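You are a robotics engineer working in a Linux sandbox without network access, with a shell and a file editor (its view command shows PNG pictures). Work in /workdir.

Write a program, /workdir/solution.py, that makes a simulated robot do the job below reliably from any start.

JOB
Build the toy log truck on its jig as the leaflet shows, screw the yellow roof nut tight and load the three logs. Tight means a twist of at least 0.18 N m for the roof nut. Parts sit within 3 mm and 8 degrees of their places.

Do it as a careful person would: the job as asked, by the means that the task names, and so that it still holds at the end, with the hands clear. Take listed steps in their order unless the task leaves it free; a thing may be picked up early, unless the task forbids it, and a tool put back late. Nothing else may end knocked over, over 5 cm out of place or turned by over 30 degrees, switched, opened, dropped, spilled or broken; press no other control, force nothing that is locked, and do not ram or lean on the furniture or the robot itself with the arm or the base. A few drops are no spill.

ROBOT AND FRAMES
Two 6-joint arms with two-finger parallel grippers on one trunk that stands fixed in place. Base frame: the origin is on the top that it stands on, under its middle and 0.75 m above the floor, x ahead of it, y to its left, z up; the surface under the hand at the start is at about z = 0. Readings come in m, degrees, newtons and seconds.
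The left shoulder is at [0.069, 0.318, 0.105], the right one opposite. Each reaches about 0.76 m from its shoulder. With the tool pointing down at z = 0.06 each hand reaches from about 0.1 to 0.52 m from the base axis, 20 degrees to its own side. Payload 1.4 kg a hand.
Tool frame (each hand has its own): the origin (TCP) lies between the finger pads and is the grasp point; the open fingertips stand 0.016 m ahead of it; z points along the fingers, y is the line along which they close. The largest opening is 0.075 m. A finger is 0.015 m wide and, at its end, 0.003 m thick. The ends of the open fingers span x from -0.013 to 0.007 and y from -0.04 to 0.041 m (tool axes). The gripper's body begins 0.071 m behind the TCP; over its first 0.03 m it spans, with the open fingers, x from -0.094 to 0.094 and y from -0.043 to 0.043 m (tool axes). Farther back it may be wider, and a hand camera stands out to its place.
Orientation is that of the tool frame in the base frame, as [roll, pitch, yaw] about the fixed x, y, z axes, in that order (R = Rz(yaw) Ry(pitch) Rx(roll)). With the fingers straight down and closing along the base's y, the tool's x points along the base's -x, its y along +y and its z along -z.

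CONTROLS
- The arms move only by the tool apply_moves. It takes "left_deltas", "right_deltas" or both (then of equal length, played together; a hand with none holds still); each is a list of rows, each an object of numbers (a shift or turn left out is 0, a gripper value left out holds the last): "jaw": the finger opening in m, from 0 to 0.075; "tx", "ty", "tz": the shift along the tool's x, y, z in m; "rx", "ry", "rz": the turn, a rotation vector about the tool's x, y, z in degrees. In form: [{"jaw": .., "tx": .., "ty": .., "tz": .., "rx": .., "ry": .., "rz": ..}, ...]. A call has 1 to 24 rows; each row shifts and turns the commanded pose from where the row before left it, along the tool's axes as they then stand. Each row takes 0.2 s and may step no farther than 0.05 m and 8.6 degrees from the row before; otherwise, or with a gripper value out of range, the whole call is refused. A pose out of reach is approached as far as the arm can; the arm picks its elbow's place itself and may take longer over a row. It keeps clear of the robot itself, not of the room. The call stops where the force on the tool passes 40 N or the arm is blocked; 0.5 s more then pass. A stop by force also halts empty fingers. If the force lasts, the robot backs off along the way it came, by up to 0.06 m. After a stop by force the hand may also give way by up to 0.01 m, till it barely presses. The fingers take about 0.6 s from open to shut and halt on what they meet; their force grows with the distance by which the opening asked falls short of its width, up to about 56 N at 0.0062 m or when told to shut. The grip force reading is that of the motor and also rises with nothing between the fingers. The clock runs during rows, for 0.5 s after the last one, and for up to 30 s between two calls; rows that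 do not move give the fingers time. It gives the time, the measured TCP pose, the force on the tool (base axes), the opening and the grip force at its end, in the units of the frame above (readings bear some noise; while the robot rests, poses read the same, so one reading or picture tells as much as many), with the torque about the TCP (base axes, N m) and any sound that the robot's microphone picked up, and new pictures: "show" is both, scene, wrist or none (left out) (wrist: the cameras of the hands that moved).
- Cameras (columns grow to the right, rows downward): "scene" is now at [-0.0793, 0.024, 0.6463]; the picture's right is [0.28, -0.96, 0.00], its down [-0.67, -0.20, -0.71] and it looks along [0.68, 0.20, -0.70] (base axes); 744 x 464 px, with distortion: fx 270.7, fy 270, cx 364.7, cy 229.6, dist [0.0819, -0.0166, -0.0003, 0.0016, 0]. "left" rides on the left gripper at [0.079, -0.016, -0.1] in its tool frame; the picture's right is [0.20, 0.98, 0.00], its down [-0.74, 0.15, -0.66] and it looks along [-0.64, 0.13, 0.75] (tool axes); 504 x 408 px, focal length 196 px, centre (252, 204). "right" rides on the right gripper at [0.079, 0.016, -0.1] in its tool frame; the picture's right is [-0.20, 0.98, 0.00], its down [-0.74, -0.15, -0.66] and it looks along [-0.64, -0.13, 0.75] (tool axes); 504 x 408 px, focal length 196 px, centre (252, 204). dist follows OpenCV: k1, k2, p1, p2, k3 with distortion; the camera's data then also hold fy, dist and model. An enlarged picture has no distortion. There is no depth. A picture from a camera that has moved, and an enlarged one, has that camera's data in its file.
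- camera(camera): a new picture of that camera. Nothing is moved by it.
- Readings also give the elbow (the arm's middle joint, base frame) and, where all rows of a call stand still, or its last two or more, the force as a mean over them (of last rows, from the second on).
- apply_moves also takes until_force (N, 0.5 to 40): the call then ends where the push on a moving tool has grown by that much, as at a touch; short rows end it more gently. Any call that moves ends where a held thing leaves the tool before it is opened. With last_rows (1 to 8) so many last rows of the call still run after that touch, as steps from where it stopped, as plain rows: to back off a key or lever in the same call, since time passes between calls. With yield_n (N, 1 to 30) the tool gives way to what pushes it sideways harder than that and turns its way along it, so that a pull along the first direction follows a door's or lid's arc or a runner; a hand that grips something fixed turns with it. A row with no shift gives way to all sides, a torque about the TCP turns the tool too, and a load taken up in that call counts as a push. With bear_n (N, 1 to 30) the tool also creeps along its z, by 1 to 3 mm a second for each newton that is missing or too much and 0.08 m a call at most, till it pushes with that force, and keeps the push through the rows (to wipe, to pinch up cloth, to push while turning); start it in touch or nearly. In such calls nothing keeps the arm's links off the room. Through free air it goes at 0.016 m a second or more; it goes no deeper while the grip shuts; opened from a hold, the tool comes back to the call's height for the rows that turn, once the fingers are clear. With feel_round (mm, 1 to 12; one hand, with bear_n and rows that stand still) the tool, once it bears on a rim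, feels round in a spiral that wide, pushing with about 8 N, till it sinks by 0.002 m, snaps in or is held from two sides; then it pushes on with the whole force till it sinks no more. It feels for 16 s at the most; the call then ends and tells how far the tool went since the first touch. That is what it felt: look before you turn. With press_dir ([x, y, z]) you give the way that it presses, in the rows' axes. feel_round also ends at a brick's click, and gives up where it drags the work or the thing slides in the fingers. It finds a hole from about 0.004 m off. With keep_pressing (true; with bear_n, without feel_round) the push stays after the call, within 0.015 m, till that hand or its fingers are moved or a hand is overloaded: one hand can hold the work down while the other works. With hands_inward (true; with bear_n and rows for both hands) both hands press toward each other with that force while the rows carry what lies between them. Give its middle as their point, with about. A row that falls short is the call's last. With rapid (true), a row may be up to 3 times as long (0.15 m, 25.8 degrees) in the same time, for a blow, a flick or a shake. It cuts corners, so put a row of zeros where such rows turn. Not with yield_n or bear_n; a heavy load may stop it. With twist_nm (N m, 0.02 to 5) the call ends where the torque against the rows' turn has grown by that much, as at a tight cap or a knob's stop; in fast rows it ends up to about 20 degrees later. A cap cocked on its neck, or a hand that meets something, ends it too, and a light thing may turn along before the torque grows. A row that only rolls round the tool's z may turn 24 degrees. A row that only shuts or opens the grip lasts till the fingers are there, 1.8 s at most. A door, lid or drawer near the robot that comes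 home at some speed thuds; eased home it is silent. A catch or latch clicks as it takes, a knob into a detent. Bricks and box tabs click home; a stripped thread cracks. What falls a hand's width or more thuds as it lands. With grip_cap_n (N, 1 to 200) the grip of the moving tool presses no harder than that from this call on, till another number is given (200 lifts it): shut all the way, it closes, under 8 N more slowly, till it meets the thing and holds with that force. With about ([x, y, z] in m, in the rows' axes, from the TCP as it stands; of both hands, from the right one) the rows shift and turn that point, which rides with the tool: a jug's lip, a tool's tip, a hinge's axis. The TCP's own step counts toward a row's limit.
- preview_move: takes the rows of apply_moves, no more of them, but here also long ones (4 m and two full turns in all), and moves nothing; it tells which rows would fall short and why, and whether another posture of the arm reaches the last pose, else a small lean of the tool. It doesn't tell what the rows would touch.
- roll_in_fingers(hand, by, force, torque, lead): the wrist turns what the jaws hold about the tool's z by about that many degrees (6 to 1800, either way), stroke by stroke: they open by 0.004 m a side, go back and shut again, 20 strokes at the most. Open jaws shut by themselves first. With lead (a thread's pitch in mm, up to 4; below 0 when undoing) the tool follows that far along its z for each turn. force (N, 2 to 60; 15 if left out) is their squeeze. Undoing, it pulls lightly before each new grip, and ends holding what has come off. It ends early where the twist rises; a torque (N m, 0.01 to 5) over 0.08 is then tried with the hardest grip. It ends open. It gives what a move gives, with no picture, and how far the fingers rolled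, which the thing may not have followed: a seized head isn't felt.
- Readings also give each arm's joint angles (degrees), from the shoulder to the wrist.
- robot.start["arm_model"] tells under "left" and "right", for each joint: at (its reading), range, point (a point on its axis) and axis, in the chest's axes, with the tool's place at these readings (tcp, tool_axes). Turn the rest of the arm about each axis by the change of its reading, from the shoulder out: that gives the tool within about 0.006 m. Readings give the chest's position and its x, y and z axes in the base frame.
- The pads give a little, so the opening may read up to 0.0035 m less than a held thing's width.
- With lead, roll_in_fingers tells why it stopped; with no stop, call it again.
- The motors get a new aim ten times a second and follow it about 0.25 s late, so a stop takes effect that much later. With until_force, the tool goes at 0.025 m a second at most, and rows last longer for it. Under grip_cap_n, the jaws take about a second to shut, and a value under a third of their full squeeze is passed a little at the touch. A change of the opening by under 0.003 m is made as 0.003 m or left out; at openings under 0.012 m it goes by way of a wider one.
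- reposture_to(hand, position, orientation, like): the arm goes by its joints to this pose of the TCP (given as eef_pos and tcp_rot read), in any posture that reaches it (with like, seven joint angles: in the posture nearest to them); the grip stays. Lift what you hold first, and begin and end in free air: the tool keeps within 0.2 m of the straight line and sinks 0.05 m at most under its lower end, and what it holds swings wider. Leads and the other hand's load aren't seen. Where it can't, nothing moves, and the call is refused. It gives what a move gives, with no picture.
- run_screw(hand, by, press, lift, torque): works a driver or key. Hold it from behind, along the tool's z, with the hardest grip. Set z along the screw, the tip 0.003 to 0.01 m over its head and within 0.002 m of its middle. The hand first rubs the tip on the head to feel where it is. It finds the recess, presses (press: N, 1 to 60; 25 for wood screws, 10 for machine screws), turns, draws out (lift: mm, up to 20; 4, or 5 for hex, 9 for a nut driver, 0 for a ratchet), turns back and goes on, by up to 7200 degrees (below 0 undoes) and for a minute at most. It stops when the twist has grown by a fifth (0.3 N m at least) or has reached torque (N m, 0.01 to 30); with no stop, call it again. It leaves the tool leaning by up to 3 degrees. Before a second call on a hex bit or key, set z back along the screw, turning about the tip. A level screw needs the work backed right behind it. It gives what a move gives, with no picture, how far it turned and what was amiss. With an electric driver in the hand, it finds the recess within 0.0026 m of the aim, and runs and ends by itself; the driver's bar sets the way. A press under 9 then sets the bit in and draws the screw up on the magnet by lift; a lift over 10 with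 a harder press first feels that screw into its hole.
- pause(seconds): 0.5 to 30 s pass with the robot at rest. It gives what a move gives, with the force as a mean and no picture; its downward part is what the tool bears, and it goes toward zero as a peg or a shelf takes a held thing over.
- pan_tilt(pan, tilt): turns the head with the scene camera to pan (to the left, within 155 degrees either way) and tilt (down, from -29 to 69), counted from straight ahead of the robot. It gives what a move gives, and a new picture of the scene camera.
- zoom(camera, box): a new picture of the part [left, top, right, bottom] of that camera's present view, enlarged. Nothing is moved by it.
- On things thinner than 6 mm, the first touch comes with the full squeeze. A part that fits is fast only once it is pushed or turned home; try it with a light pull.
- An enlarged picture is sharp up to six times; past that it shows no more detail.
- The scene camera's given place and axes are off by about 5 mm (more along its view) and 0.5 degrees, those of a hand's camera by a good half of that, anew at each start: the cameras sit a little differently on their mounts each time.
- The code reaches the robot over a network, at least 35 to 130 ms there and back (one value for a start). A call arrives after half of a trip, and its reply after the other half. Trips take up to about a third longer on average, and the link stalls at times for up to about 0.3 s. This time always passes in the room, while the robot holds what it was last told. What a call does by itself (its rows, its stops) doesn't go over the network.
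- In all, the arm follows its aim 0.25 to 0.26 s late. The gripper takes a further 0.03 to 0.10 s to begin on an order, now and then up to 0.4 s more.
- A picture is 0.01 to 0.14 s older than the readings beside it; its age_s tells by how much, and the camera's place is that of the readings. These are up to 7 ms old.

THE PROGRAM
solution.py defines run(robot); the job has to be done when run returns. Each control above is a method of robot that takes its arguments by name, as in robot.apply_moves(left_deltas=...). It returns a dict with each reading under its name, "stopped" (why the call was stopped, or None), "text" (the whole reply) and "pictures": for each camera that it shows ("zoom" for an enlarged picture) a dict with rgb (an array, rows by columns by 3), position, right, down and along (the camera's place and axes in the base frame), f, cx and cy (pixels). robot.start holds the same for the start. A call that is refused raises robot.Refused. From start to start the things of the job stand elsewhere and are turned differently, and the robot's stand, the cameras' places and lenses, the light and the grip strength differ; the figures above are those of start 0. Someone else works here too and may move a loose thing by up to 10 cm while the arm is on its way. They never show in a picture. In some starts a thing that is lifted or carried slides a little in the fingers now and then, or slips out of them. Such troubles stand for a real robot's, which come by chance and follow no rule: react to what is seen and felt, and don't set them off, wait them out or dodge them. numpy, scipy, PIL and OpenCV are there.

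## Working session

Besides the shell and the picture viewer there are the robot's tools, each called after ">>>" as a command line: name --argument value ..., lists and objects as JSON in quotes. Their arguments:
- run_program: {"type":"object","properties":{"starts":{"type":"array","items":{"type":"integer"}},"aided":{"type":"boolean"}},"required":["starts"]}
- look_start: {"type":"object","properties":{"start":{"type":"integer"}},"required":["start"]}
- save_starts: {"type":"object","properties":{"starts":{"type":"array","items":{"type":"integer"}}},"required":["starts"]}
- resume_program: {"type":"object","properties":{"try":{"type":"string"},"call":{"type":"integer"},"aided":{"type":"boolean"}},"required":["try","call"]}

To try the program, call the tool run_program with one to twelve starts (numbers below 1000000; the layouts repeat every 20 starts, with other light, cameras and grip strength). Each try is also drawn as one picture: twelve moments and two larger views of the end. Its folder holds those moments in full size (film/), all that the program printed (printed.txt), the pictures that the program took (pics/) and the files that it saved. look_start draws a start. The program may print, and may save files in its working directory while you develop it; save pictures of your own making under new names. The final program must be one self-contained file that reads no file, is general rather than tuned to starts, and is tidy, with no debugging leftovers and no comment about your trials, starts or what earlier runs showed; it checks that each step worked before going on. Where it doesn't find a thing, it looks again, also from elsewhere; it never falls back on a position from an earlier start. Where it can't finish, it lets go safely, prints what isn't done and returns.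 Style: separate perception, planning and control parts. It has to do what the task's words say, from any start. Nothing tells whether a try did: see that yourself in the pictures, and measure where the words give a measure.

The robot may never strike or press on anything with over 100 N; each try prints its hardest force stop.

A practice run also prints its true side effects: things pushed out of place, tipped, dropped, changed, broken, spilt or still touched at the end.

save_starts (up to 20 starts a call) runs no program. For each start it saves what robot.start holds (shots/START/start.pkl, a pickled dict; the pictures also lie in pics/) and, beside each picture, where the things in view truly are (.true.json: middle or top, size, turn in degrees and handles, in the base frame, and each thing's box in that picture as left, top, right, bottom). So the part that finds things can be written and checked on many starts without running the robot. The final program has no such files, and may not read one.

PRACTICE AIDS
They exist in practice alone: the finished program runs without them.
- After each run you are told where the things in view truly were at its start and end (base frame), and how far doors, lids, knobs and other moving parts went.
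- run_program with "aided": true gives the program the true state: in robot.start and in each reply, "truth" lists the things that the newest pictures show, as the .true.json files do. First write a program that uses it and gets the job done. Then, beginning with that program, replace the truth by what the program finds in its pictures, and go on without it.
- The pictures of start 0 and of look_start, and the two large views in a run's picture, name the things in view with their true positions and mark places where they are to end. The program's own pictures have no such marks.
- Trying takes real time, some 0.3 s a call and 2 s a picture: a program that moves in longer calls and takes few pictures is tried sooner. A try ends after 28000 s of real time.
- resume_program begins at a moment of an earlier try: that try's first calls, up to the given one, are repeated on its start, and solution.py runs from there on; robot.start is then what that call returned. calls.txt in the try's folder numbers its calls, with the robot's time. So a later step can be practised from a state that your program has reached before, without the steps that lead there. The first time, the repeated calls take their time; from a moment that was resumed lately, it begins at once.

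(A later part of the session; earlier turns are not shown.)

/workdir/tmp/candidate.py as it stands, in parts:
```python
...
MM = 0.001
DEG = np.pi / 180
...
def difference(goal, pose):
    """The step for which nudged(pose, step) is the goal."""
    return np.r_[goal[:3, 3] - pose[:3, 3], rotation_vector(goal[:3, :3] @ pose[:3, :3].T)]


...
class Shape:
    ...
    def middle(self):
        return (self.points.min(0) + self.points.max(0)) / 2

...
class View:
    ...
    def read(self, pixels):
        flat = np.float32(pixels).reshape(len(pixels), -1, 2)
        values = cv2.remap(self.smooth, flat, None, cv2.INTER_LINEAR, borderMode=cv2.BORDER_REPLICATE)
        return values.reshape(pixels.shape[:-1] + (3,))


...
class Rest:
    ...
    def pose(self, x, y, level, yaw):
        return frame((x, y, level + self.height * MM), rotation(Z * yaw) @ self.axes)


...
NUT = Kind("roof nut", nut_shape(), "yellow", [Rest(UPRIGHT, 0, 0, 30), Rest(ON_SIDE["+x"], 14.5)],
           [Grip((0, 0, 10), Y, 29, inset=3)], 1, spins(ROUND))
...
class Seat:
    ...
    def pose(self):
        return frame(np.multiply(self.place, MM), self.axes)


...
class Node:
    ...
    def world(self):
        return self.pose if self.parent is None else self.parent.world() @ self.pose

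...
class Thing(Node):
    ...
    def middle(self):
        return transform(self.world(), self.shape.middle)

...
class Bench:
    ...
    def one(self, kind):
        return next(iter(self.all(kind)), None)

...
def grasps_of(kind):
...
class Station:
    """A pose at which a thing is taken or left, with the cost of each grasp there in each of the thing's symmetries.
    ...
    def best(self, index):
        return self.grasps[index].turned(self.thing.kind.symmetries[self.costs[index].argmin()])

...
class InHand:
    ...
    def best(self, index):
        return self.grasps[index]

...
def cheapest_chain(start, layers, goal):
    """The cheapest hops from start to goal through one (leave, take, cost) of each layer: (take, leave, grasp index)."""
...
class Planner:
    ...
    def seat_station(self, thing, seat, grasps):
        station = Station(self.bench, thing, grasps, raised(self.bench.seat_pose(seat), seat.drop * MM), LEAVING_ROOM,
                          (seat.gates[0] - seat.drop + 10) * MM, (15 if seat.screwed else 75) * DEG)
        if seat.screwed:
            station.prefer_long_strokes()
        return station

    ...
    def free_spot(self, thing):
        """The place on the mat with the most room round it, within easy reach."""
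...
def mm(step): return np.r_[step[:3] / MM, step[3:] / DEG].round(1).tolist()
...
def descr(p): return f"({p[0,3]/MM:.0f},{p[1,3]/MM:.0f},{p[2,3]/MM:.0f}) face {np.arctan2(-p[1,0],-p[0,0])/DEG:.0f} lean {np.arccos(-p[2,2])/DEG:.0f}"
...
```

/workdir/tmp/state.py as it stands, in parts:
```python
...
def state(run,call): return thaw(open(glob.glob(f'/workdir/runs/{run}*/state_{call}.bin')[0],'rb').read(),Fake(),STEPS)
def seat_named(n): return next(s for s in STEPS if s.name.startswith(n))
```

```bash
cd /workdir; cat src/d_parts.py; cat tmp/state.py tmp/hook.py
```

```text
# ======================================================================================================
# The kit: each part's x points to the truck's front and its z up; round parts lie along their z
# ======================================================================================================

MAT_SIZE, MAT_TOP, JIG_HEIGHT, RACK_TOP = (350.0, 920.0), 11.0, 14.0, 12.0
GROOVES = (-93.0, -33.0, 92.0)
POST_X, POST_TOP, PEG_X, PEG_TOP = 42.0, 109.0, 112.0, 48.0
CHASSIS_TOP, AXLE_HEIGHT = 18.0, 11.0
DECK_X, DECK_TOP, LOAD_X, STAKE_DEPTH = 1.0, 16.0, -63.0, 13.4
STAKE_HOLES = [(x, y) for x in (-21.0, -105.0) for y in (22.8, -22.8)]
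HOOD_SOCKET_X, HOOD_HOLE_X, HOOD_TOP = 12.0, -7.8, 28.4
CAB_SHOULDER, BOSS_TOP, ROOF_TOP, STACK_PEG = 52.0, 64.1, 15.0, 12.0
HOLE, UNDERCUT, NUT_LOBES = 4.3, 1.7, 12


def mat_shape():
    x, y = np.outer(MAT_SIZE, (-0.5, 0.5))
    return Shape().solid(block(x, y, (0, MAT_TOP)), "mat", edges=False).marking(rectangle(x, y, MAT_TOP), Z, "mat")


def leaflet_shape():
    sheet = [(x, y, z) for x, z in ((0, 0), (151, 262), (190, 0)) for y in (-210, 210)]
    return Shape().solid(sheet, "white", edges=False).marking([sheet[i] for i in (0, 1, 3, 2)], (-0.87, 0, 0.5), "white")


def rack_shape():
    return Shape().solid(block((-125, 125), (-11, 11), (0, RACK_TOP)), "pine")


def jig_shape():
    """The blocks round the chassis, in the chassis's frame."""
    shape, heights = Shape(), (-JIG_HEIGHT, 11)
    for way in (-1, 1):
        shape.solid(block((7, 52), (30 * way, 38 * way), heights), "pine")
        shape.solid(block((126 * way, 134 * way), (-21, 21), heights), "pine")
    return shape


def chassis_shape():
    shape, sides = Shape(), (-28, 28)
    ends = [-124] + [x + side * 4.33 for x in GROOVES for side in (-1, 1)] + [124]
    for span in zip(ends[::2], ends[1::2]):
        shape.solid(block(span, sides, (0, CHASSIS_TOP), 2), "brown")
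    shape.solid(block((-123, 123), sides, (0, 7)), "brown", edges=False)
    for x in GROOVES:
        shape.marking(rectangle((x - 4.33, x + 4.33), sides, 7), Z, "brown")
    shape.solid(turned([(3.9, CHASSIS_TOP), (3.9, POST_TOP - 1.2), (2.7, POST_TOP)], POST_X), "steel")
    return shape.solid(block((PEG_X - 6, PEG_X + 6), (-6, 6), (CHASSIS_TOP, PEG_TOP), 1.6), "brown")


def deck_shape():
    shape = Shape().solid(block((-129, 129), (-30, 30), (UNDERCUT, DECK_TOP)), "wood")
    shape.marking(square(6.35, DECK_TOP, PEG_X - DECK_X), Z, "wood")
    for x, y in STAKE_HOLES + [(POST_X - DECK_X, 0)]:
        shape.marking(circle(HOLE, DECK_TOP, x, y), Z, "wood")
    return shape


def hood_shape():
    side = [(-29.1, 23, UNDERCUT), (29.1, 23, UNDERCUT), (29.1, 23, 20.2), (25.9, 23, 24.5), (-29.1, 23, 24.5),
            (-29.1, 19.6, HOOD_TOP), (22.9, 19.6, HOOD_TOP)]
    shape = Shape().solid([(x, way * y, z) for x, y, z in side for way in (-1, 1)], "green")
    shape.marking(circle(HOLE, HOOD_TOP, HOOD_HOLE_X), Z, "green")
    front = [circle(3.5, 0, y, 12.5, 16) for y in (-16.6, 16.6)] + [rectangle((-11.1, 11.1), (4.5, 19.2), 0)]
    for patch in front:
        shape.marking([(29.3, y, z) for y, z, _ in patch], X, "green")
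    return shape


def cab_shape():
    shape = Shape().solid(block((-27, 27), (-27, 27), (2, CAB_SHOULDER)), "green")
    shape.solid(block((-8.9, 8.9), (-8.9, 8.9), (CAB_SHOULDER, BOSS_TOP), 1.7), "wood")
    shape.marking(circle(HOLE, BOSS_TOP), Z, "wood")
    window = [(27.2, y, z) for y, z, _ in rectangle((-19.2, 19.2), (27.9, 46.4), 0)]
    for quarters in range(4):
        shape.marking(quarter_turn(window, quarters), quarter_turn(X, quarters), "green")
    return shape


def roof_shape():
    shape = Shape().solid(block((-28.8, 28.8), (-28.8, 28.8), (UNDERCUT, ROOF_TOP), 1.4), "orange")
    return shape.marking(square(9.35, ROOF_TOP), Z, "orange")


def nut_shape():
    shape = Shape(0.5).solid(turned([(14.5, 0), (14.5, 17.8), (11, 20.4), (5.5, 22)]), "shaded yellow", crease=60)
    return shape.marking(circle(6.3, 0), -Z, "shaded yellow")


def stack_shape():
    shape = Shape().solid(turned([(2.3, 0), (3.9, 2), (3.9, STACK_PEG)]), "glossy black")
    shape.solid(turned([(7, STACK_PEG), (7, 34)]), "glossy black")
    return shape.solid(turned([(7, 34), (9.5, 40), (9.5, 44)]), "glossy black")


def stake_shape():
    return Shape().solid(turned([(2.5, 0), (3.95, 2.3), (3.95, 53.7), (2.5, 56)]), "glossy red")


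def log_shape():
    return Shape().solid(turned([(8, -62), (9, -61), (9, 61), (8, 62)]), "log")


def wheels_shape():
    shape = Shape().solid(turned([(3.95, -31.1), (3.95, 31.1)]), "wood")
    for way in (-1, 1):
        tyre = [(20.6, 31.1 * way), (23.9, 34.1 * way), (23.9, 43.1 * way), (20.6, 46.1 * way)]
        shape.solid(turned(tyre, corners=48), "black").marking(circle(13.1, 46.3 * way), way * Z, "black")
    return shape


@dataclass(eq=False)
class Rest:
    """A way to lie on a level surface; it looks the same again after a turn by `period` degrees.

    Let go while it leans by up to `forgives` degrees, the thing still falls into this rest.
    """
    axes: np.ndarray
    height: float
    period: float = 360
    forgives: float = 0
    rarity: float = 0.0

    def pose(self, x, y, level, yaw):
        return frame((x, y, level + self.height * MM), rotation(Z * yaw) @ self.axes)


@dataclass(eq=False)
class Grip:
    """Where the pads can close: a point in millimetres, the direction of closing, and the width there.

    The fingers may come from any side, unless `along` gives their direction. A thing that can roll
    between the pads is taken `inset` millimetres farther from their edge.
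    """
    point: tuple
    closing: np.ndarray
    width: float
    cost: float = 0.0
    along: np.ndarray = None
    inset: float = 0.0


@dataclass(eq=False)
class Kind:
    """A sort of thing. It is spotted by its main paint, which covers the solids `spotted`."""
    name: str
    shape: Shape
    paint: str
    rests: list
    grips: list = field(default_factory=list)
    count: int = 1
    symmetries: list = field(default_factory=lambda: [np.eye(4)])
    spotted: slice = field(default_factory=lambda: slice(None))

    def __post_init__(self):
        for rest in self.rests[1:]:
            rest.rarity = 0.08

    def twin(self, pose, like):
        """Of the poses in which the thing looks as it does at `pose`, the one turned most like another."""
        twin = max((pose @ symmetry for symmetry in self.symmetries), key=lambda twin: np.sum((twin * like)[:3, :3]))
        if len(self.symmetries) >= ROUND:
            twin[:3, :3] = rotation_between(like[:3, 2], twin[:3, 2]) @ like[:3, :3]
        return twin


def spins(count, flip_height=None):
    """Turns about z, and if asked the same again end over end."""
    turns = [turn(Z, 2 * np.pi * step / count) for step in range(count)]
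    if flip_height is not None:
        turns += [spin @ frame((0, 0, 2 * flip_height * MM), FLIPPED) for spin in turns]
    return turns


ROUND = 36
UPRIGHT, FLIPPED = np.eye(3), rotation(X * np.pi)
ON_SIDE = {way: rotation(axis * np.pi / 2) for way, axis in {"+y": -X, "-y": X, "+x": Y, "-x": -Y}.items()}

TABLE = Shape().solid(block((-100, 800), (-600, 1100), (-20, 0)), "wood")
TRUNK = Shape().solid(block((-200, 20), (-60, 60), (0, 600)), "white")
MAT = Kind("mat", mat_shape(), "mat", [Rest(UPRIGHT, 0, 180)])
LEAFLET = Kind("leaflet", leaflet_shape(), "white", [Rest(UPRIGHT, -MAT_TOP)])
RACK = Kind("stake rack", rack_shape(), "pine", [Rest(UPRIGHT, 0, 180)], symmetries=spins(2))
CHASSIS = Kind("chassis", chassis_shape(), "brown", [Rest(UPRIGHT, JIG_HEIGHT)], spotted=slice(4))
JIG = Kind("jig", jig_shape(), "pine", [])
WHEELS = Kind("wheel set", wheels_shape(), "black", [Rest(ON_SIDE["+x"], 24, 180, 30), Rest(UPRIGHT, 46, 0)],
              [Grip((15, 0, 38.6), Z, 15, along=-X), Grip((0, 0, 38.6), Y, 47.8, 1.5)], 3, spins(ROUND, 0), slice(1, 2))
DECK = Kind("deck", deck_shape(), "wood", [Rest(UPRIGHT, 0)],
            [Grip((x, 0, 9), Y, 60, abs(x) / 20) for x in (0, 5, 10, 16)])
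HOOD = Kind("hood", hood_shape(), "green",
            [Rest(UPRIGHT, 0, 360, 30), *(Rest(ON_SIDE[side], 23 if "y" in side else 29) for side in ON_SIDE)],
            [Grip((0, 0, 15), Y, 46), Grip((0, 0, 13), X, 58.2, 0.3)])
CAB = Kind("cab", cab_shape(), "green", [Rest(UPRIGHT, 0, 90, 30), Rest(ON_SIDE["+x"], 27)],
           [Grip((0, 0, 42), Y, 54), Grip((0, 0, 32), Y, 54, 0.2)], 1, spins(4), slice(1))
ROOF = Kind("roof", roof_shape(), "orange", [Rest(UPRIGHT, 0, 90, 30)],
            [Grip((x, 0, 10.5), Y, 57.6, x / 20) for x in (0, 10, 19)], 1, spins(4))
NUT = Kind("roof nut", nut_shape(), "yellow", [Rest(UPRIGHT, 0, 0, 30), Rest(ON_SIDE["+x"], 14.5)],
           [Grip((0, 0, 10), Y, 29, inset=3)], 1, spins(ROUND))
STACK = Kind("exhaust stack", stack_shape(), "black",
             [Rest(UPRIGHT, 0, 0), Rest(rotation(Y * 83 * DEG), 4, 360, 30), Rest(FLIPPED, 44, 0)],
             [Grip((0, 0, 42), Y, 19), Grip((0, 0, 25), Y, 14)], 1, spins(ROUND))
STAKE = Kind("stake", stake_shape(), "red", [Rest(UPRIGHT, 0, 0), Rest(ON_SIDE["+x"], 4, 180)],
             [Grip((0, 0, 46), Y, 7.9), Grip((0, 0, 36), Y, 7.9, 0.3)], 4, spins(ROUND, 28))
LOG = Kind("log", log_shape(), "log", [Rest(ON_SIDE["+x"], 9, 180)],
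           [Grip((0, 0, z), Y, 18, z / 20) for z in (0, 10, 20)], 3, spins(ROUND, 0))


@dataclass(eq=False)
class Seat:
    """A part's place on the truck, as a pose in the frame of the part `base`.

    On its way down the part must be in line at the heights `gates`, and it is let go at the height `drop`.
    Its point `lead` is the one that is held up if it misses.
    """
    name: str
    kind: Kind
    base: Kind
    place: tuple
    gates: tuple
    axes: np.ndarray = field(default_factory=lambda: UPRIGHT)
    drop: float = 0.0
    lead: tuple = (0, 0, 0)
    screwed: bool = False

    @property
    def pose(self):
        return frame(np.multiply(self.place, MM), self.axes)


def leaflet_steps():
    """The seats in the leaflet's order; the chassis already lies in the jig."""
    deck_top = CHASSIS_TOP + DECK_TOP
    roof_top = deck_top + CAB_SHOULDER + ROOF_TOP
    return [
        *(Seat(f"{which} wheel set", WHEELS, CHASSIS, (x, 0, AXLE_HEIGHT), (11,), ON_SIDE["+y"])
          for which, x in zip(("rear", "middle", "front"), GROOVES)),
        Seat("deck", DECK, CHASSIS, (DECK_X, 0, CHASSIS_TOP), (POST_TOP - CHASSIS_TOP, PEG_TOP - CHASSIS_TOP),
             lead=(PEG_X - DECK_X, 0, 0)),
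        Seat("hood", HOOD, CHASSIS, (PEG_X - HOOD_SOCKET_X, 0, deck_top), (PEG_TOP - deck_top,)),
        Seat("cab", CAB, CHASSIS, (POST_X, 0, deck_top), (POST_TOP - deck_top, HOOD_TOP)),
        Seat("roof", ROOF, CAB, (0, 0, CAB_SHOULDER), (BOSS_TOP - CAB_SHOULDER,)),
        Seat("roof nut", NUT, CHASSIS, (POST_X, 0, roof_top), (POST_TOP - roof_top,), screwed=True),
        Seat("exhaust stack", STACK, HOOD, (HOOD_HOLE_X, 0, HOOD_TOP - STACK_PEG), (STACK_PEG,)),
        *(Seat(f"stake {number}", STAKE, DECK, (x, y, DECK_TOP - STAKE_DEPTH), (STAKE_DEPTH,))
          for number, (x, y) in enumerate(STAKE_HOLES, 1)),
        *(Seat(f"log {number}", LOG, DECK, (LOAD_X, y, DECK_TOP + z), (49 - z,), ON_SIDE["+x"], drop)
          for number, (y, z, drop) in enumerate(((9.2, 9, 2), (-9.2, 9, 14), (0, 24.5, 3)), 1)),
    ]


def finger_points(opening, way, rings):
    """Corners of a finger's cross-sections, each (z, least x, most x, inner y, outer y)."""
    return [(x, way * (y + opening / MM / 2), z) for z, x0, x1, y0, y1 in rings for x in (x0, x1) for y in (y0, y1)]


FINGER = ((13.5, -2.7, 7.8, -0.4, 3.0), (-4.0, -20.5, 7.8, 0.45, 4.6), (-40.0, -50.6, 7.8, 2.2, 18.9))
FINGER_ENVELOPE = ((16, -7, 8, 0, 3.2), (-6, -28, 8, 0.5, 5.6), (-30, -50, 8, 1.6, 16), (-50, -68, 8, 2.5, 25),
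                   (-78, -94, 10, 2.5, 25))


def finger_shape(opening):
    """The fingers' outline as the hand camera sees it, in the tool frame."""
    shape = Shape()
    for way, first in itertools.product((-1, 1), range(len(FINGER) - 1)):
        shape.solid(finger_points(opening, way, FINGER[first:first + 2]), "black", crease=180)
    heights = shape.points[shape.pairs, 2]
    shape.keep_edges((np.ptp(heights, axis=1) > 0) | (heights[:, 0] > 0))
    return shape


@lru_cache(maxsize=None)
def hand_shape(opening, with_camera=True):
    """The room that the whole hand takes, in the tool frame."""
    shape = Shape()
    for way, first in itertools.product((-1, 1), range(len(FINGER_ENVELOPE) - 1)):
        shape.solid(finger_points(opening, way, FINGER_ENVELOPE[first:first + 2]), "black")
    shape.solid(block((-94, 10), (-46, 46), (-92, -65)), "black")
    shape.solid(turned([(32, -92), (32, -200)], -44.5, corners=8), "black")
    if with_camera:
        shape.solid(block((-20, 70), (-21, 0), (-122, -96)), "black")
        shape.solid(block((64, 98), (-30, -2), (-120, -84)), "black")
    return shape
# offline: load a frozen state.  b = state('014_start4', call)
exec(open('/workdir/tmp/lib.py').read())
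import os
_cwd=os.getcwd(); os.chdir('/workdir/tmp'); exec(open('/workdir/tmp/hook.py').read()); os.chdir(_cwd)
def say(*a): pass
_st=pickle.load(open('/workdir/shots/0/start.pkl','rb')); START0=base64.b64encode(zlib.compress(pickle.dumps(_st)))
class Fake: start=_st
STEPS=leaflet_steps()
def state(run,call): return thaw(open(glob.glob(f'/workdir/runs/{run}*/state_{call}.bin')[0],'rb').read(),Fake(),STEPS)
def seat_named(n): return next(s for s in STEPS if s.name.startswith(n))


# ---- dev hook -------------------------------------------------------------------------------------
import pickle, time, traceback
np.set_printoptions(precision=2, suppress=True, linewidth=220)
VIEWS = []; MOVES = []; T0 = time.time(); STATE = {}
OUT = open('log.txt', 'w')
def say(*a): print(f"[{STATE.get('t', 0):6.1f} c{STATE.get('n', 0)}]", *a, file=OUT, flush=True)
def mm(step): return np.r_[step[:3] / MM, step[3:] / DEG].round(1).tolist()
def snap(bench): return dict(things=[(t.kind.name, t.world().copy(), t.parent is bench.hand) for t in bench.things], hand=bench.hand.pose.copy(), opening=bench.opening, joints=bench.hand.joints.copy(), errors=bench.hand.errors.copy(), stand=bench.hand.stand.pose.copy(), mount=bench.cameras['left'].pose.copy(), scene=bench.cameras['scene'].pose.copy())
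_picture = Eyes.picture
def picture(self, camera, points=None):
    v = _picture(self, camera, points); STATE['bench'] = self.bench
    v.log = dict(i=len(VIEWS), camera=camera, jpg=cv2.imencode('.jpg', v.rgb.clip(0, 255).astype('u1')[:, :, ::-1], [1, 96, cv2.IMWRITE_JPEG_SAMPLING_FACTOR, cv2.IMWRITE_JPEG_SAMPLING_FACTOR_444])[1], focal=v.focal, centre=v.centre, before=snap(self.bench), pose0=v.pose, pose=v.pose, after=snap(self.bench), fits=[], tag=STATE.get('tag', ''), call=STATE.get('n', 0))
    VIEWS.append(v.log); return v
Eyes.picture = picture
_sight = Eyes.sight
def sight(self, view, thing):
    prior = self.belief.expect(thing, self.bench.cameras[view.camera])
    f = _sight(self, view, thing)
    view.log['fits'].append((thing.kind.name, f.support, f.count, difference(f.pose, prior.pose), np.sqrt(np.diag(prior.spread)), np.sqrt(np.diag(f.spread))))
    view.log.update(pose=view.pose, after=snap(self.bench)); return f
Eyes.sight = sight
_study = Eyes.study
_better = better_pose
def better_pose(shape, prior, sights):
    p = _better(shape, prior, sights)
    if p is not None: say('JUMP', mm(difference(p @ frame(shape.middle), prior.pose @ frame(shape.middle))))
    return p
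def study(self, view, *a, **k):
    fits = _study(self, view, *a, **k)
    say(f"  v{view.log['i']} {view.camera} f{view.focal:.0f}", '; '.join(f"{n[:5]} {s:.2f}/{c} d{np.linalg.norm(d[:3]) / MM:.1f},{np.linalg.norm(d[3:]) / DEG:.1f}" for n, s, c, d, _, _ in view.log['fits'] if c))
    return fits
Eyes.study = study
_note = Arm._note
def note(self, reply):
    _note(self, reply); STATE['t'] = reply.get('time', 0)
Arm._note = note
_play = Arm._play
def play(self, joint_aims, smooth, **k):
    q0 = self.hand.joints.copy(); a0 = self.kinematics.inverse(self.aim)
    try: _play(self, joint_aims, smooth, **k)
    except Mishap: say('BLOCKED', self.reply['stopped'], self.reply['text'][-300:]); raise
    MOVES.append(dict(q0=q0, a0=a0, aims=np.array(joint_aims), q=self.hand.joints.copy(), force=self.reply['left_force'], moment=self.reply['left_moment'], tag=STATE.get('tag', ''), t=STATE['t']))
Arm._play = play
class Counting:
    def __init__(s, r): s._r = r; s.start = r.start; s.Refused = r.Refused
    def __getattr__(s, n):
        f = getattr(s._r, n)
        def call(**k):
            STATE['n'] = STATE.get('n', 0) + 1
            r = f(**k)
            if 'truth' in r and r['truth']: STATE['truth'] = r['truth']
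            if 'sound' in r.get('text', '').lower() or 'hear' in r.get('text', '').lower(): say('SOUND', [l for l in r['text'].split('\n') if 'sound' in l.lower() or 'hear' in l.lower()])
            return r
        return call
def guarded(main):
    def run(robot):
        try: main(Counting(robot))
        except BaseException: print(traceback.format_exc().replace('^', '').replace('~', '')[-120:]); say(traceback.format_exc())
        finally:
            pickle.dump(dict(log=VIEWS, moves=MOVES), open('log.pkl', 'wb')); print(f'cpu {time.process_time():.0f}s wall {time.time() - T0:.0f}s calls', STATE.get('n'), 'pics', len(VIEWS))
    return run
def report(bench):
    say('stand', mm(difference(bench.hand.stand.pose, np.eye(4))), 'errors', (bench.hand.errors[:12] / DEG).round(1).tolist())
    for t in bench.things:
        p = t.world(); say('   ', t.kind.name, (transform(p, t.shape.middle) / MM).round(1), f'yaw {heading(p) / DEG:.1f} z-axis', p[:3, 2])
def wrap(cls, name, before=None, after=None):
    f = getattr(cls, name)
    def g(self, *a, **k):
        if before: before(self, *a, **k)
        try: r = f(self, *a, **k)
        except Mishap as m:
            if not hasattr(m, 'said'): m.said = 1; say('MISHAP in', name, m); print(f"c{STATE.get('n')}", end=' ')
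            raise
        if after: after(self, r, *a, **k)
        return r
    setattr(cls, name, g)
def descr(p): return f"({p[0,3]/MM:.0f},{p[1,3]/MM:.0f},{p[2,3]/MM:.0f}) face {np.arctan2(-p[1,0],-p[0,0])/DEG:.0f} lean {np.arccos(-p[2,2])/DEG:.0f}"
import io, base64, zlib
SHARED = {n: v for n, v in list(globals().items()) if isinstance(v, Kind)}; SHARED.update({n + '.shape': v.shape for n, v in list(SHARED.items())})
def freeze(b):
    ids = {id(v): n for n, v in SHARED.items()}; ids[id(b.arm.robot)] = 'robot'; f = io.BytesIO(); p = pickle.Pickler(f); p.persistent_id = lambda o: ids.get(id(o))
    lenses = {c: dict(l, rgb=np.zeros(l['rgb'].shape, 'u1')) for c, l in b.eyes.lenses.items()}
    p.dump(dict(bench=vars(b.bench) | dict(idle_hand=b.bench.idle_hand[1], kinematics=None, hand=None, belief=None, semblance=None, cameras=None, things=None), kin={k: v for k, v in vars(b.bench.kinematics).items() if k != 'limbs'}, cov=b.belief.covariance,
                nodes=[(type(n).__name__, {k: (b.belief.nodes.index(v) if k == 'parent' and v is not None else v.pose if k == 'stand' else v) for k, v in vars(n).items() if k != 'kinematics'}, n in b.bench.things) for n in b.belief.nodes],
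                lenses=lenses, colours=b.eyes.mat_colours, arm={k: v for k, v in vars(b.arm).items() if k in ('aim', 'droop')}, grasp=b.grasp and vars(b.grasp), seated={s.name: b.belief.nodes.index(t) for s, t in b.seated.items()}))
    return zlib.compress(f.getvalue())
def thaw(blob, robot, steps):
    u = pickle.Unpickler(io.BytesIO(zlib.decompress(blob))); u.persistent_load = lambda n: robot if n == 'robot' else SHARED[n]; d = u.load()
    start = pickle.loads(zlib.decompress(base64.b64decode(START0))); real = robot.start; robot.start = start; b = Builder(robot); robot.start = real
    bench = b.bench; vars(bench.kinematics).update(d['kin']); vars(bench.kinematics).pop('limbs', 0); bench.mount = d['bench']['mount']; bench.chocks = d['bench'].get('chocks', []); bench.opening = d['bench']['opening']; bench.idle_hand = (bench.idle_hand[0], d['bench']['idle_hand'])
    nodes = b.belief.nodes; old = d['nodes'][3][0] == 'Thing'
    if old: nodes.pop()
    for i, (cls, v, live) in enumerate(d['nodes']):
        if i >= len(nodes): nodes.append(Thing(v['kind'], v['pose']))
        vars(nodes[i]).update(v)
        if live: bench.things.append(nodes[i])
    bench.hand.stand = Node(bench.hand.stand)
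    for n in nodes: n.parent = None if n.parent is None else nodes[n.parent]
    b.belief.covariance = d['cov']; old and b.belief.add(bench.semblance, spread(0, 0)); b.eyes.lenses = d['lenses']; b.eyes.mat_colours = d['colours']; vars(b.arm).update(d['arm']); b.arm.reply = real; b.grasp = d.get('grasp') and Grasp(**d['grasp'])
    b.seated = {s: nodes[d['seated'][s.name]] for s in steps if s.name in d['seated']}
    return b
def _tag(self, seat): STATE['tag'] = seat.name; open(f"state_{STATE.get('n', 0)}.bin", 'wb').write(freeze(self)); say('=====', seat.name, f'cpu {time.process_time():.0f} wall {time.time() - T0:.0f}')
wrap(Builder, 'install', _tag)
wrap(Builder, 'get_to_know_the_bench', None, lambda s, r: report(s.bench))
wrap(Planner, 'transfer', None, lambda s, r, t, seat, g=None: say('plan', 'HELD' if g else '', descr(t.world() @ r.grasp.tool), '->', descr(r.hand), 'direct' if r.direct else 'STOP', f'w {r.grasp.width / MM:.0f} cost {r.grasp.cost:.1f}'))
wrap(Arm, 'follow', None, lambda s, r, poses, free=True, smooth=True, **k: say('    move' if smooth else '    wiggle', len(poses), descr(s.hand.pose), 'miss', mm(r), 'F', s.reply['left_force'], 'Mz', s.reply['left_moment'][2], '' if free else 'guarded', s.reply['stopped'] or ''))
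wrap(Arm, 'jaw', None, lambda s, r, w: say('    jaw', w, s.bench.opening))
def inhand(s, t): return mm(difference(t.kind.twin(t.pose, inverse(s.grasp.tool)), inverse(s.grasp.tool)))
wrap(Builder, 'take', None, lambda s, r, t, g: say('taken', inhand(s, t)))
wrap(Builder, 'watch_seat', None, lambda s, r, t, seat, h: say('  seat', f'h {h / MM:.1f} lead {s.height_over(t, seat) / MM:.1f}', mm(s.off_seat(t, seat)), 'in hand', inhand(s, t)))
wrap(Builder, 'watch_nut', None, lambda s, r, t: say('  nut', (t.pose[:3, 3] / MM).round(2)))
wrap(Builder, 'pass_gate', lambda s, t, seat, tr, g: say('gate', g))
wrap(Builder, 'sits', None, lambda s, r, t, seat, h=0: say('CHECK', r, seat.name, mm(s.off_seat(t, seat))))
wrap(Builder, 'inspect', lambda s: STATE.update(tag='inspect'), lambda s, r: report(s.bench))
wrap(Builder, 'recover', lambda s, seat, keep_hold: say('RECOVER', keep_hold))
wrap(Eyes, 'examine', None, lambda s, r, c, t: say('examine', c, r, f'yaw {heading(t.world()) / DEG:.0f}'))
wrap(Bench, 'forget', lambda s, t: say('forget', t.kind.name, (t.middle() / MM).round(0), t.missed))
wrap(Bench, 'add', None, lambda s, t, *a, **k: say('found', t.kind.name, (t.middle() / MM).round(0), t.world()[:3, 2]))
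for _n in ('travel', 'find', 'watch_loose', 'watch_held', 'check_hold', 'slide_down', 'put_on_mat', 'screw_down', 'install'): wrap(Builder, _n)
run = guarded(run)
```

```bash
cd /workdir; ls runs/031_start11/ | head -50; cat tmp/lg.sh; grep -n "roof nut" runs/031_start11/log.txt | head; sh tmp/lg.sh 031_start11 355 380 all | cut -c1-220 | head -50
```

```text
calls.txt
film
film.png
log.pkl
log.txt
pics
printed.txt
solution.py
state_108.bin
state_150.bin
state_220.bin
state_265.bin
state_31.bin
state_321.bin
state_361.bin
state_364.bin
state_367.bin
state_369.bin
state_371.bin
state_373.bin
state_375.bin
state_377.bin
state_379.bin
state_381.bin
state_383.bin
state_385.bin
state_68.bin
#!/bin/sh
# lg.sh RUN from to [all] -> compact log between calls
f=$(ls /workdir/runs/$1*/log.txt | head -1)
awk -v a=$2 -v b=$3 'match($0,/c[0-9]+\]/){n=substr($0,RSTART+1,RLENGTH-2)+0} n>=a&&n<=b' $f | { if [ "$4" = all ]; then cat; elif [ "$4" = brief ]; then grep -v -e '  v[0-9]' -e '  move' -e '  wiggle' -e '  jaw'; else grep -v '  v[0-9]'; fi; } | sed -E 's/^\[ *[0-9.]+ //; s/ +/ /g; s/, /,/g; s/-0\.0([],])/0\1/g; s/([^0-9])0\.0([],])/\10\2/g; s/guarded/g/; s/ Mz -?0\.0[0-9]*//' | cut -c1-${W:-150}
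17:[   4.1 c11] found roof nut [ 328. -131.   11.] [-0. -0.  1.]
56:[  56.5 c31]     roof nut [ 328.8 -131.5   11. ] yaw -1.1 z-axis [-0. -0.  1.]
488:[ 385.4 c361] ===== roof nut cpu 118 wall 746
491:[ 385.4 c362] MISHAP in transfer no way is found to bring the roof nut from where it is to its place
495:[ 391.7 c364] ===== roof nut cpu 122 wall 755
498:[ 391.7 c365] MISHAP in transfer no way is found to bring the roof nut from where it is to its place
502:[ 397.3 c367] ===== roof nut cpu 125 wall 766
505:[ 397.3 c368] MISHAP in transfer no way is found to bring the roof nut from where it is to its place
509:[ 401.6 c369] ===== roof nut cpu 129 wall 773
512:[ 401.6 c370] MISHAP in transfer no way is found to bring the roof nut from where it is to its place
c355] v196 left f196 chass 0.83/35 d0.9,0.3; wheel 0.69/113 d0.2,0.0; wheel 0.66/147 d0.1,0.0; cab 0.87/120 d0.1,0.1; roof 0.66/149 d0.2,0.3
c355] v197 left f685 chass 0.71/47 d0,0.1; cab 0.74/179 d0.1,0.1; roof 0.51/392 d0.2,0.3; wheel 0.72/32 d0.1,0.0
c355] v198 scene f1958 wheel 0.69/51 d0.1,0.0; wheel 0.56/50 d0,0.0; cab 0.83/182 d0.2,0.1; roof 0.62/182 d0.2,0.1
c355] seat h 0.0 lead -0.0 [0.1,-0.5,0,0.2,-0.1,-0.2] in hand [0.9,0,1.2,-0.2,0.5,0]
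c356] move 1 (335,290,132) face -1 lean 30 miss [-0.1,0.4,0.2,0,0,0.1] F [-0.4,0.4,0.4] g 
c357] jaw 0.064 0.0638
c358] move 4 (335,290,167) face -2 lean 31 miss [-0.4,0.2,0.7,0,0.2,0] F [-0.6,0.6,-1.3] 
c359] v199 left f196 chass 0.79/32 d0.7,0.1; wheel 0.61/138 d0.6,0.1; wheel 0.45/38 d0.1,0.1; cab 0.85/108 d0.3,0.1; deck 0.83/210 d0.3,0.1; roof 0.78
c360] v200 left f678 chass 0.69/31 d0.1,0.0; cab 0.85/184 d0.1,0.1; roof 0.61/394 d0.1,0.3; wheel 0.67/53 d0.1,0.0; hood 0.48/83 d0.1,0.1
c361] v201 scene f2133 wheel 0.70/148 d0.1,0.0; wheel 0.37/24 d0.2,0.1; cab 0.87/201 d0.1,0.1; deck 0.87/189 d0.1,0.1; roof 0.66/384 d0.1,0.1
c361] CHECK True roof [-0.1,-0.4,0,0,0,0]
c361] ===== roof nut cpu 118 wall 746
c362] v202 scene f2180 log 0.88/159 d0.2,0.1; log 0.30/142 d0.1,0.0; roof 0.78/95 d0.1,0.8; mat 0.53/85 d0.4,0.0
c362] examine scene True yaw -2
c362] MISHAP in transfer no way is found to bring the roof nut from where it is to its place
c362] RECOVER True
c363] jaw 0.071 0.0708
c364] move 4 (335,291,206) face -1 lean 31 miss [0.7,0.2,0.8,0,0,0] F [-0.8,0.7,-1.1] 
c364] ===== roof nut cpu 122 wall 755
c365] v203 scene f2180 log 0.90/159 d0.1,0.0; log 0.30/142 d0.1,0.0; roof 0.77/95 d0,0.1; mat 0.57/84 d0.1,0.0
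c365] examine scene True yaw -2
c365] MISHAP in transfer no way is found to bring the roof nut from where it is to its place
c365] RECOVER True
c366] jaw 0.075 0.0748
c367] move 4 (336,291,220) face -1 lean 31 miss [-0.5,-0.3,0.2,0,0.1,0] F [-0.8,0.2,-2.6] 
c367] ===== roof nut cpu 125 wall 766
c368] v204 scene f2180 log 0.90/159 d0,0.0; log 0.31/142 d0.1,0.0; roof 0.77/95 d0,0.1; mat 0.60/84 d0,0.0
c368] examine scene True yaw -2
c368] MISHAP in transfer no way is found to bring the roof nut from where it is to its place
c368] RECOVER 0
c368] jaw 0.075 0.0748
c369] move 4 (336,291,220) face -1 lean 31 miss [-0.1,0,0.1,0,0.0,0] F [-1.2,-0.3,-1.3] 
c369] ===== roof nut cpu 129 wall 773
c370] v205 scene f2180 log 0.91/159 d0,0.0; log 0.30/142 d0.1,0.0; roof 0.77/95 d0,0.0; mat 0.63/84 d0,0.0
c370] examine scene True yaw -2
c370] MISHAP in transfer no way is found to bring the roof nut from where it is to its place
c370] RECOVER True
c370] jaw 0.075 0.0748
c371] move 4 (336,291,220) face -1 lean 31 miss [0,0.0,0,0,0.0,0] F [-2.2,0.7,-1.0] 
c371] ===== roof nut cpu 132 wall 780
c372] v206 scene f2180 log 0.91/159 d0,0.0; log 0.30/142 d0.1,0.0; roof 0.77/95 d0,0.0; mat 0.64/84 d0,0.0
c372] examine scene True yaw -2
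c372] MISHAP in transfer no way is found to bring the roof nut from where it is to its place
c372] RECOVER True
c372] jaw 0.075 0.0748
c373] move 4 (336,290,221) face -1 lean 31 miss [0,0.3,-0.7,0,0,0.0] F [-0.6,0.2,-1.6] 
c373] ===== roof nut cpu 135 wall 789
c374] v207 scene f2180 log 0.91/159 d0,0.0; log 0.30/142 d0.1,0.0; roof 0.77/95 d0,0.0; mat 0.64/84 d0,0.0
c374] examine scene True yaw -2
c374] MISHAP in transfer no way is found to bring the roof nut from where it is to its place
```

```bash
cd /workdir; cat src/f_kinematics.py src/e_detect.py; cat tmp/lib.py; cat tmp/plan_test.py
```

```text
# ======================================================================================================
# The arm's model
# ======================================================================================================

LEAST_BEND = 26 * DEG


def angle_about(axis, a, b):
    """The turn about an axis that brings a into line with b; a and b may be stacks of vectors."""
    return np.arctan2(np.sum((a @ skew(axis).T) * b, -1), np.sum(a * b, -1) - (a @ axis) * (b @ axis))


def spin(axis, angles, vectors):
    """Stacks of vectors turned about an axis by their angles."""
    along = (vectors @ axis)[..., None] * axis
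    return along + (vectors - along) * np.cos(angles)[..., None] + vectors @ skew(axis).T * np.sin(angles)[..., None]


class Kinematics:
    """Six joints: a turn about the upright, three parallel pitches, and two wrist axes that meet."""

    def __init__(self, model, chest):
        self.used = [i for i, axis in enumerate(model["axis"]) if any(axis)]
        self.rest = np.array(model["at"])[self.used] * DEG
        self.limits = np.array(model["range"])[self.used] * DEG
        self.points = transform(chest, np.array(model["point"])[self.used])
        self.axes = unit(np.array(model["axis"])[self.used]) @ chest[:3, :3].T
        self.tool = chest @ frame(model["tcp"], Rotation.from_matrix(np.transpose(model["tool_axes"])).as_matrix())
        self.wrist = self.points[5] + self.axes[5] * (self.axes[5] @ (self.points[4] - self.points[5]))
        self.base = self.points[0]
        self.upper, self.lower = np.diff(self.points[1:4], axis=0)
        self.bend = angle_about(self.axes[1], self.upper, self.lower)
        self.limits[2, int(self.bend < 0)] = self.rest[2] - self.bend + np.sign(self.bend) * LEAST_BEND

    def joint_motion(self, joint, change):
        axes = rotation(self.axes[joint] * change)
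        return frame(self.points[joint] - axes @ self.points[joint], axes)

    def links(self, joints):
        """How far each link has moved from where it lies in the model."""
        motions = [self.joint_motion(i, change) for i, change in enumerate(joints - self.rest)]
        return list(itertools.accumulate(motions, np.matmul))

    def forward(self, joints):
        return self.links(joints)[-1] @ self.tool

    def screws(self, joints):
        """A point on each joint's axis, and the axis."""
        links = self.links(joints)
        points = np.array([transform(link, point) for link, point in zip(links, self.points)])
        return points, np.array([link[:3, :3] @ axis for link, axis in zip(links, self.axes)])

    def inverse(self, poses):
        """The joint angles with the elbow up for a pose or a stack of poses; beyond its length the arm is straight."""
        motions = poses @ inverse(self.tool)
        upright, normal, bend, roll = self.axes[[0, 1, 4, 5]]
        wrist = motions[..., :3, :3] @ self.wrist + motions[..., :3, 3] - self.base
        swing = angle_about(upright, self.wrist - self.base, wrist)
        aimed, sideways = (spin(upright, -swing, motions[..., :3, :3] @ axis) for axis in (roll, bend))
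        pitch = angle_about(normal, roll, aimed)
        bent = angle_about(bend, roll, spin(normal, -pitch, aimed))
        rolled = angle_about(roll, bend, spin(bend, -bent, spin(normal, -pitch, sideways)))
        upper, lower = self.upper, self.lower
        span = spin(upright, -swing, wrist) + self.base - self.points[1] - spin(normal, pitch, self.wrist - self.points[3])
        cosine = (np.sum(span ** 2, -1) - upper @ upper - lower @ lower) / (2 * np.sqrt((upper @ upper) * (lower @ lower)))
        elbow = np.sign(self.bend) * np.arccos(np.clip(cosine, -1, 1)) - self.bend
        shoulder = angle_about(normal, upper + spin(normal, elbow, lower), span)
        joints = self.rest + np.stack([swing, shoulder, elbow, pitch - shoulder - elbow, bent, rolled], -1)
        return (joints + np.pi) % (2 * np.pi) - np.pi

    def margin(self, joints):
        """The least angle left to a joint's end."""
        return np.minimum(joints - self.limits[:, 0], self.limits[:, 1] - joints).min(-1)

    @cached_property
    def limbs(self):
        """Rough shapes of the first four links: the foot, the upper arm, the forearm and the wrist."""
        def limb(start, end, radius):
            axes, length = rotation_between(Z, unit(end - start)), np.linalg.norm(end - start) / MM
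            rod = turned([(radius, -radius * 0.7), (radius, length + radius * 0.7)], corners=8)
            return Shape().solid(transform(frame(start / MM, axes), rod), "black")

        foot = self.base * (1, 1, 0)
        return [limb(foot, foot + Z * self.points[1, 2], 50), limb(self.points[1], self.points[2], 45),
                limb(self.points[2], self.points[3], 55), limb(self.points[3], self.wrist, 40)]


def tool_axes(facing, lean=0.0):
    """Fingers down, the camera looking along `facing`, and the fingers leaning that way by `lean`."""
    return rotation(Z * facing) @ rotation(-Y * lean) @ np.diag([-1.0, 1.0, -1.0])


# ======================================================================================================
# Perception: finding things whose place is not known
# ======================================================================================================

RESTING = spread((15, 15, 0.3), (0.2, 0.2, 10))


def propped_up(view, shape, pose, bodies, screens):
    """Fits a thing that may lean on some of the bodies, beginning near a pose: the fit and its prior covariance."""
    tilt = min(0.4 / shape.radius, 20)
    for depth in (4, 2):
        lever = carry(pose[:3, 3] - transform(pose, shape.middle))
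        prior = Fit(pose, lever @ spread((15, 15, depth), (tilt, tilt, 10)) @ lever.T)
        fit = align(view, shape, prior, screens)
        pose = let_down(view, shape, fit.pose, bodies, 15 * MM)
    return refine(view, shape, Fit(pose, prior.spread), pose, screens), prior.spread


def let_down(view, shape, pose, bodies, lead):
    """Where a thing first meets one of the bodies as it comes along the line of sight from `lead` before a pose."""
    ray = unit(transform(pose, shape.middle) - view.pose[:3, 3])
    pose = shifted(pose, -lead * ray)
    for _ in range(25):
        room = gap(shape, pose, bodies)
        if room < 0.2 * MM:
            break
        pose = shifted(pose, room * ray)
    return pose


def find_mat(view):
    """The mat's pose and colour: the rectangle of its size that is bluest against the table round it."""
    cell, best = 4 * MM, (-np.inf,)
    grid = (np.mgrid[0:420, 0:420].transpose(1, 2, 0) - 210) * cell
    size = np.round(np.array(MAT_SIZE[::-1]) * MM / cell).astype(int)
    shades = tones(view.smooth)
    blueness = np.clip(np.median(shades[..., 1:].sum(2)) - shades[..., 1:].sum(2), -0.15, 0.45)
    for yaw in np.arange(-90, 90, 1.5) * DEG:
        plan = frame((0.35, 0.15, 0), rotation(Z * yaw))
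        points = transform(plan, np.dstack([grid, np.full(grid.shape[:2], MAT_TOP * MM)]))
        pixels, depths = view.project(points)
        seen = np.float32(view.contains(pixels) & (depths > 0))
        blue = cv2.remap(blueness, np.float32(pixels), None, cv2.INTER_LINEAR) * seen
        (inner, inner_count), (whole, whole_count) = (
            [cv2.boxFilter(image, -1, size + extra, normalize=False) for image in (blue, seen)] for extra in (0, 10))
        score = inner / size.prod() - (whole - inner + 0.3 * 500) / (whole_count - inner_count + 500)
        if score.max() > best[0]:
            middle = points[np.unravel_index(score.argmax(), score.shape)]
            best = score.max(), frame(middle * (1, 1, 0), plan[:3, :3])
    return (best[1], mat_colour(view, best[1], ())) if best[0] > 0.08 else None


def mat_colour(view, mat_pose, screens):
    """The bare mat's colour in a view, if enough of it shows."""
    points = view.on_level((np.mgrid[0:16, 0:12].reshape(2, -1).T + 0.5) / (16, 12) * view.size, MAT_TOP * MM)
    local = transform(inverse(mat_pose), points)
    points = points[np.all(np.abs(local[:, :2]) < np.array(MAT_SIZE) * MM / 2 - 0.015, 1) & (view.project(points)[1] > 0)]
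    for shape, pose in screens:
        points = points[~shape.hides(transform(inverse(pose), points), transform(inverse(pose), view.pose[:3, 3]))]
    if len(points) < 12:
        return None
    colours = view.read(view.project(points)[0])
    return np.median(colours[colours[:, 2] / colours[:, 0] >= np.median(colours[:, 2] / colours[:, 0])], 0)


def paint_blobs(view, paint, zone):
    """(middle, half size, area) of each patch of a paint within a mask."""
    likely = view.paint_map(list(PAINTS).index(paint))[MAP_BORDER:-MAP_BORDER, MAP_BORDER:-MAP_BORDER]
    mask = cv2.morphologyEx(np.uint8(likely > 0.6) & zone, cv2.MORPH_OPEN, np.ones((3, 3), np.uint8))
    stats = cv2.connectedComponentsWithStats(mask)[2][1:]
    return [(row[:2] + row[2:4] / 2, row[2:4].max() / 2, row[4]) for row in stats]


def paint_cover(view, kind, pose):
    """The share of a thing's silhouette that has its paint."""
    mask = view.silhouette(kind.shape.solids[kind.spotted], pose) > 0
    likely = view.paint_map(list(PAINTS).index(kind.paint))[MAP_BORDER:-MAP_BORDER, MAP_BORDER:-MAP_BORDER]
    return likely[mask].sum() / max(mask.sum(), 1)


def detect(view, kind, rest, level_at, zone, screens):
    """Fits of a kind, lying in one way on the mat or the table, to the patches of its paint."""
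    painted = np.vstack([solid.points for solid in kind.shape.solids[kind.spotted]])
    anchor = (painted.min(0) + painted.max(0)) / 2
    fits = []
    for middle, half_size, area in paint_blobs(view, kind.paint, zone):
        height = transform(rest.pose(0, 0, 0, 0), anchor)[2]
        level = level_at(view.on_level(middle, height + MAT_TOP * MM / 2))
        place = view.on_level(middle, height + level)
        if not 0.05 < view.project(place)[1] < 1.3:
            continue
        poses = [rest.pose(0, 0, level, yaw * DEG) for yaw in np.arange(0, max(rest.period, 1), 6)]
        poses = [shifted(pose, place - transform(pose, anchor)) for pose in poses]
        areas = [cv2.contourArea(cv2.convexHull(np.float32(view.project(transform(pose, painted))[0]))) for pose in poses]
        if not 0.3 * min(areas) < area < 4.5 * max(areas):
            continue
        factor = max(kind.shape.radius * view.scale(place) / 45, 1)
        coarse = view.reduced(factor)
        found = [slide(coarse, kind.shape, pose, RESTING, 0.7 * half_size / factor + 5) for pose in poses]
        found.sort(key=lambda item: -item[0])
        for score, pose in found[:5]:
            if score > max(0.15, 0.75 * found[0][0]):
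                prior = Fit(pose, RESTING)
                fits.append(refine(view, kind.shape, prior, refine(coarse, kind.shape, prior, pose, screens).pose, screens))
    return fits
import sys,pickle,json,glob,time
sys.path.insert(0,'/workdir/tmp')
for _f in sorted(glob.glob('/workdir/src/*.py')): exec(compile(open(_f).read(),_f,'exec'))
from mont import mont
np.set_printoptions(precision=4, suppress=True, linewidth=200)
def campose(z): return frame(z['position'],Rotation.from_matrix(np.array([z['right'],z['down'],z['along']]).T).as_matrix())
def P(x,y,z,yaw): return frame([x,y,z],rotation(Z*yaw*DEG))
def draw(view,items,scale=1,screens=True,gamma=0.75):
    im=cv2.resize((255*(view.rgb[:,:,::-1].clip(0,255)/255)**gamma).astype('u1'),None,fx=scale,fy=scale,interpolation=cv2.INTER_CUBIC)
    for k,(s,p) in enumerate(items):
        if not len(s.pairs): continue
        sm=sample_edges(view,s,p,[it for j,it in enumerate(items) if j!=k] if screens else (),spacing=3/scale,most=3000)
        px=view.project(transform(p,sm.points))[0]
        for u,v in (px+.5)*scale: im[int(v),int(u)]=(255,0,255)
    return im
exec(open('/workdir/tmp/lib.py').read())
np.set_printoptions(precision=0)
NAMES={'wheel set':WHEELS,'truck deck':DECK,'truck cab':CAB,'truck hood':HOOD,'cab roof':ROOF,'exhaust stack':STACK,'load stake':STAKE,'toy log':LOG,'roof nut':NUT}
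def true_bench(n):
    b=Bench(pickle.load(open(f'/workdir/shots/{n}/start.pkl','rb'))); c=spread(1,1)
    b.add(MAT,P(.352,.331,0,0),c); b.add(LEAFLET,P(.55,.586,0,0),c); ch=b.add(CHASSIS,P(.342,.332,.025,-90),c); b.add(JIG,np.eye(4),c,ch); b.add(RACK,P(.347,.08,.011,0),c)
    T=json.load(open(f'/workdir/shots/{n}/pics/000_scene.true.json'))['things']
    for t in T:
        k=NAMES.get(t['name']); x,y,z=t['centre']
        if k is None: continue
        if k is WHEELS: ax=ON_SIDE['+x']
        elif k is LOG: ax=rotation(Z*np.pi/2)@ON_SIDE['+x']
        else: ax=rotation(Z*t['yaw']*DEG)@rotation(Y*t['tilt']*DEG)
        b.add(k,frame(np.array([x,y,z])-ax@k.shape.middle,ax),c)
    return b
def descr(b,p):
    q=b.kinematics.inverse(p); return f"face{np.arctan2(-p[1,0],-p[0,0])/DEG:5.0f} lean{np.arccos(-p[2,2])/DEG*np.sign(-p[2,0]+1e-9):4.0f} z{p[2,3]/MM:4.0f} m{b.kinematics.margin(q)/DEG:3.0f}"
def teleport(b,p): b.belief.move_hand(b.hand,p)

def simulate(n,verbose=False):
    b=true_bench(n); pl=Planner(b); teleport(b,frame([.3,.3,.2],tool_axes(0,.3))); out=[]
    for seat in leaflet_steps():
        loose=b.loose(seat.kind)
        if not loose:
            out.append(f'[no {seat.name}]'); b.add(seat.kind,seat.pose if seat.base is CHASSIS else inverse(b.one(CHASSIS).world())@b.seat_pose(seat),spread(1,1),b.one(CHASSIS)); continue
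        t=min(loose,key=lambda t:np.linalg.norm(t.middle()-b.kinematics.base))
        for hop in range(4):
            t0=time.time()
            try:
                tr=pl.transfer(t,seat); t1=time.time()
                tool=t.world()@tr.grasp.tool; b.opening=tr.grasp.opening(TAKING_ROOM)
                up=pl.leaned(raised(tool,LIFT),raised(tool,LIFT)[:3,3],2*DEG)
                pl.route(up); teleport(b,up)
                if t.kind in (WHEELS,LOG): b.chocks.append((t.shape,t.world()))
                t.pose,t.parent=inverse(tr.grasp.tool),b.hand; b.opening=tr.grasp.width
                over=raised(tr.hand,(seat.gates[0]+10-seat.drop)*MM if tr.direct else LIFT); over=pl.leaned(over,over[:3,3],2*DEG)
                pl.route(over); teleport(b,tr.hand); t.pose,t.parent=t.world(),None; teleport(b,over)
            except Mishap as m: out.append(f'{seat.name}: {m} {time.time()-t0:.0f}s'); break
            if verbose or not tr.direct or t1-t0>15: out.append(f"{seat.name} {'direct' if tr.direct else 'STOP'+str((t.middle()[:2]/MM).round())} {descr(b,tool)} {t1-t0:.0f}s")
            if seat.screwed and tr.direct: out.append(f'stroke {np.degrees(pl.stroke(tr.hand,t.middle()))} lean {np.degrees(np.arccos(-tr.hand[2,2])):.0f}')
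            if tr.direct: break
            r=max(t.kind.rests,key=lambda r:r.axes[2]@t.pose[2,:3]); t.pose=frame(np.r_[t.pose[:2,3],(MAT_TOP+r.height)*MM],rotation_between(t.pose[:3,:3]@r.axes[2],Z)@t.pose[:3,:3])
        t.pose,t.parent=inverse(b.one(CHASSIS).world())@b.seat_pose(seat),b.one(CHASSIS)
    print(n,' | '.join(out).replace('  ',' '),flush=True)
if __name__=='__main__':
    for n in sys.argv[1:]: simulate(int(n))
```

```bash
cd /workdir; cat > tmp/d11.py <<'E'
exec(open('/workdir/tmp/state.py').read())
b=state('031_start11',364); seat=seat_named('roof nut'); nut=b.bench.one(NUT); pl=b.planner
for t in b.bench.things: print(t.kind.name,(t.middle()/MM).round(0),t.world()[:3,2].round(2))
print('stand',mm(difference(b.hand.stand.pose,np.eye(4))),(b.hand.errors/DEG).round(1))
g=grasps_of(NUT)
st=Station(b.bench,nut,g,nut.world()); print('finite',np.isfinite(st.costs).sum(), st.least.min())
h=cheapest_chain(st,[],st); print(h and descr(nut.world()@st.best(h[0][2]).tool))
goal=pl.seat_station(nut,seat,g); print('goal finite',np.isfinite(goal.costs).sum())
h=cheapest_chain(goal,[],goal); print(h and descr(goal.pose@goal.best(h[0][2]).tool))
stops=pl.stops(nut,g); print(len(stops), pl.free_spot(nut))
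print(cheapest_chain(st,[stops],goal))
print(np.isfinite(st.costs).sum(),np.isfinite(goal.costs).sum())
E
python3 tmp/d11.py; python3 tmp/show.py 031_start11 1 1.2 202
```

```text
mat [350. 331.   5.] [0. 0. 1.]
leaflet [640. 534. 131.] [-0. -0.  1.]
chassis [341. 333.  80.] [0. 0. 1.]
jig [340. 333.  24.] [0. 0. 1.]
stake rack [346.  81.  17.] [-0. -0.  1.]
cab [340. 291.  92.] [0. 0. 1.]
deck [340. 332.  52.] [-0.  0.  1.]
wheel set [342. 427.  36.] [-1.  0.  0.]
hood [340. 234.  74.] [0. 0. 1.]
roof [340. 290. 119.] [0. 0. 1.]
roof nut [ 329. -131.   11.] [-0. -0.  1.]
exhaust stack [492.  25.  33.] [-0.  0.  1.]
stake [295.  81.  39.] [-0. -0.  1.]
stake [244.  81.  39.] [-0. -0.  1.]
stake [345.  81.  39.] [-0.  0.  1.]
stake [402.  81.  39.] [0. 0. 1.]
log [335. -31.  20.] [ 0.  1. -0.]
log [264. -31.  20.] [ 0.01  1.   -0.  ]
log [404. -31.  20.] [ 0.01  1.   -0.  ]
wheel set [341. 366.  36.] [-1.    0.    0.01]
wheel set [341. 241.  36.] [-1.    0.    0.01]
stand [9.7, 1.6, -2.8, -0.1, -0.3, -0.0] [ 0.3 -0.1  0.6  2.8 -0.2 -2.1  0.   0.8 -2.1  2.2  1.8  0.1 -0.   0.1 -0.   0.  -0.  -0. ]
finite 236 1.0798904
None
goal finite 330
(336,292,147) face -10 lean 10
25 [0.43 0.56 0.01]
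None
0 234
```

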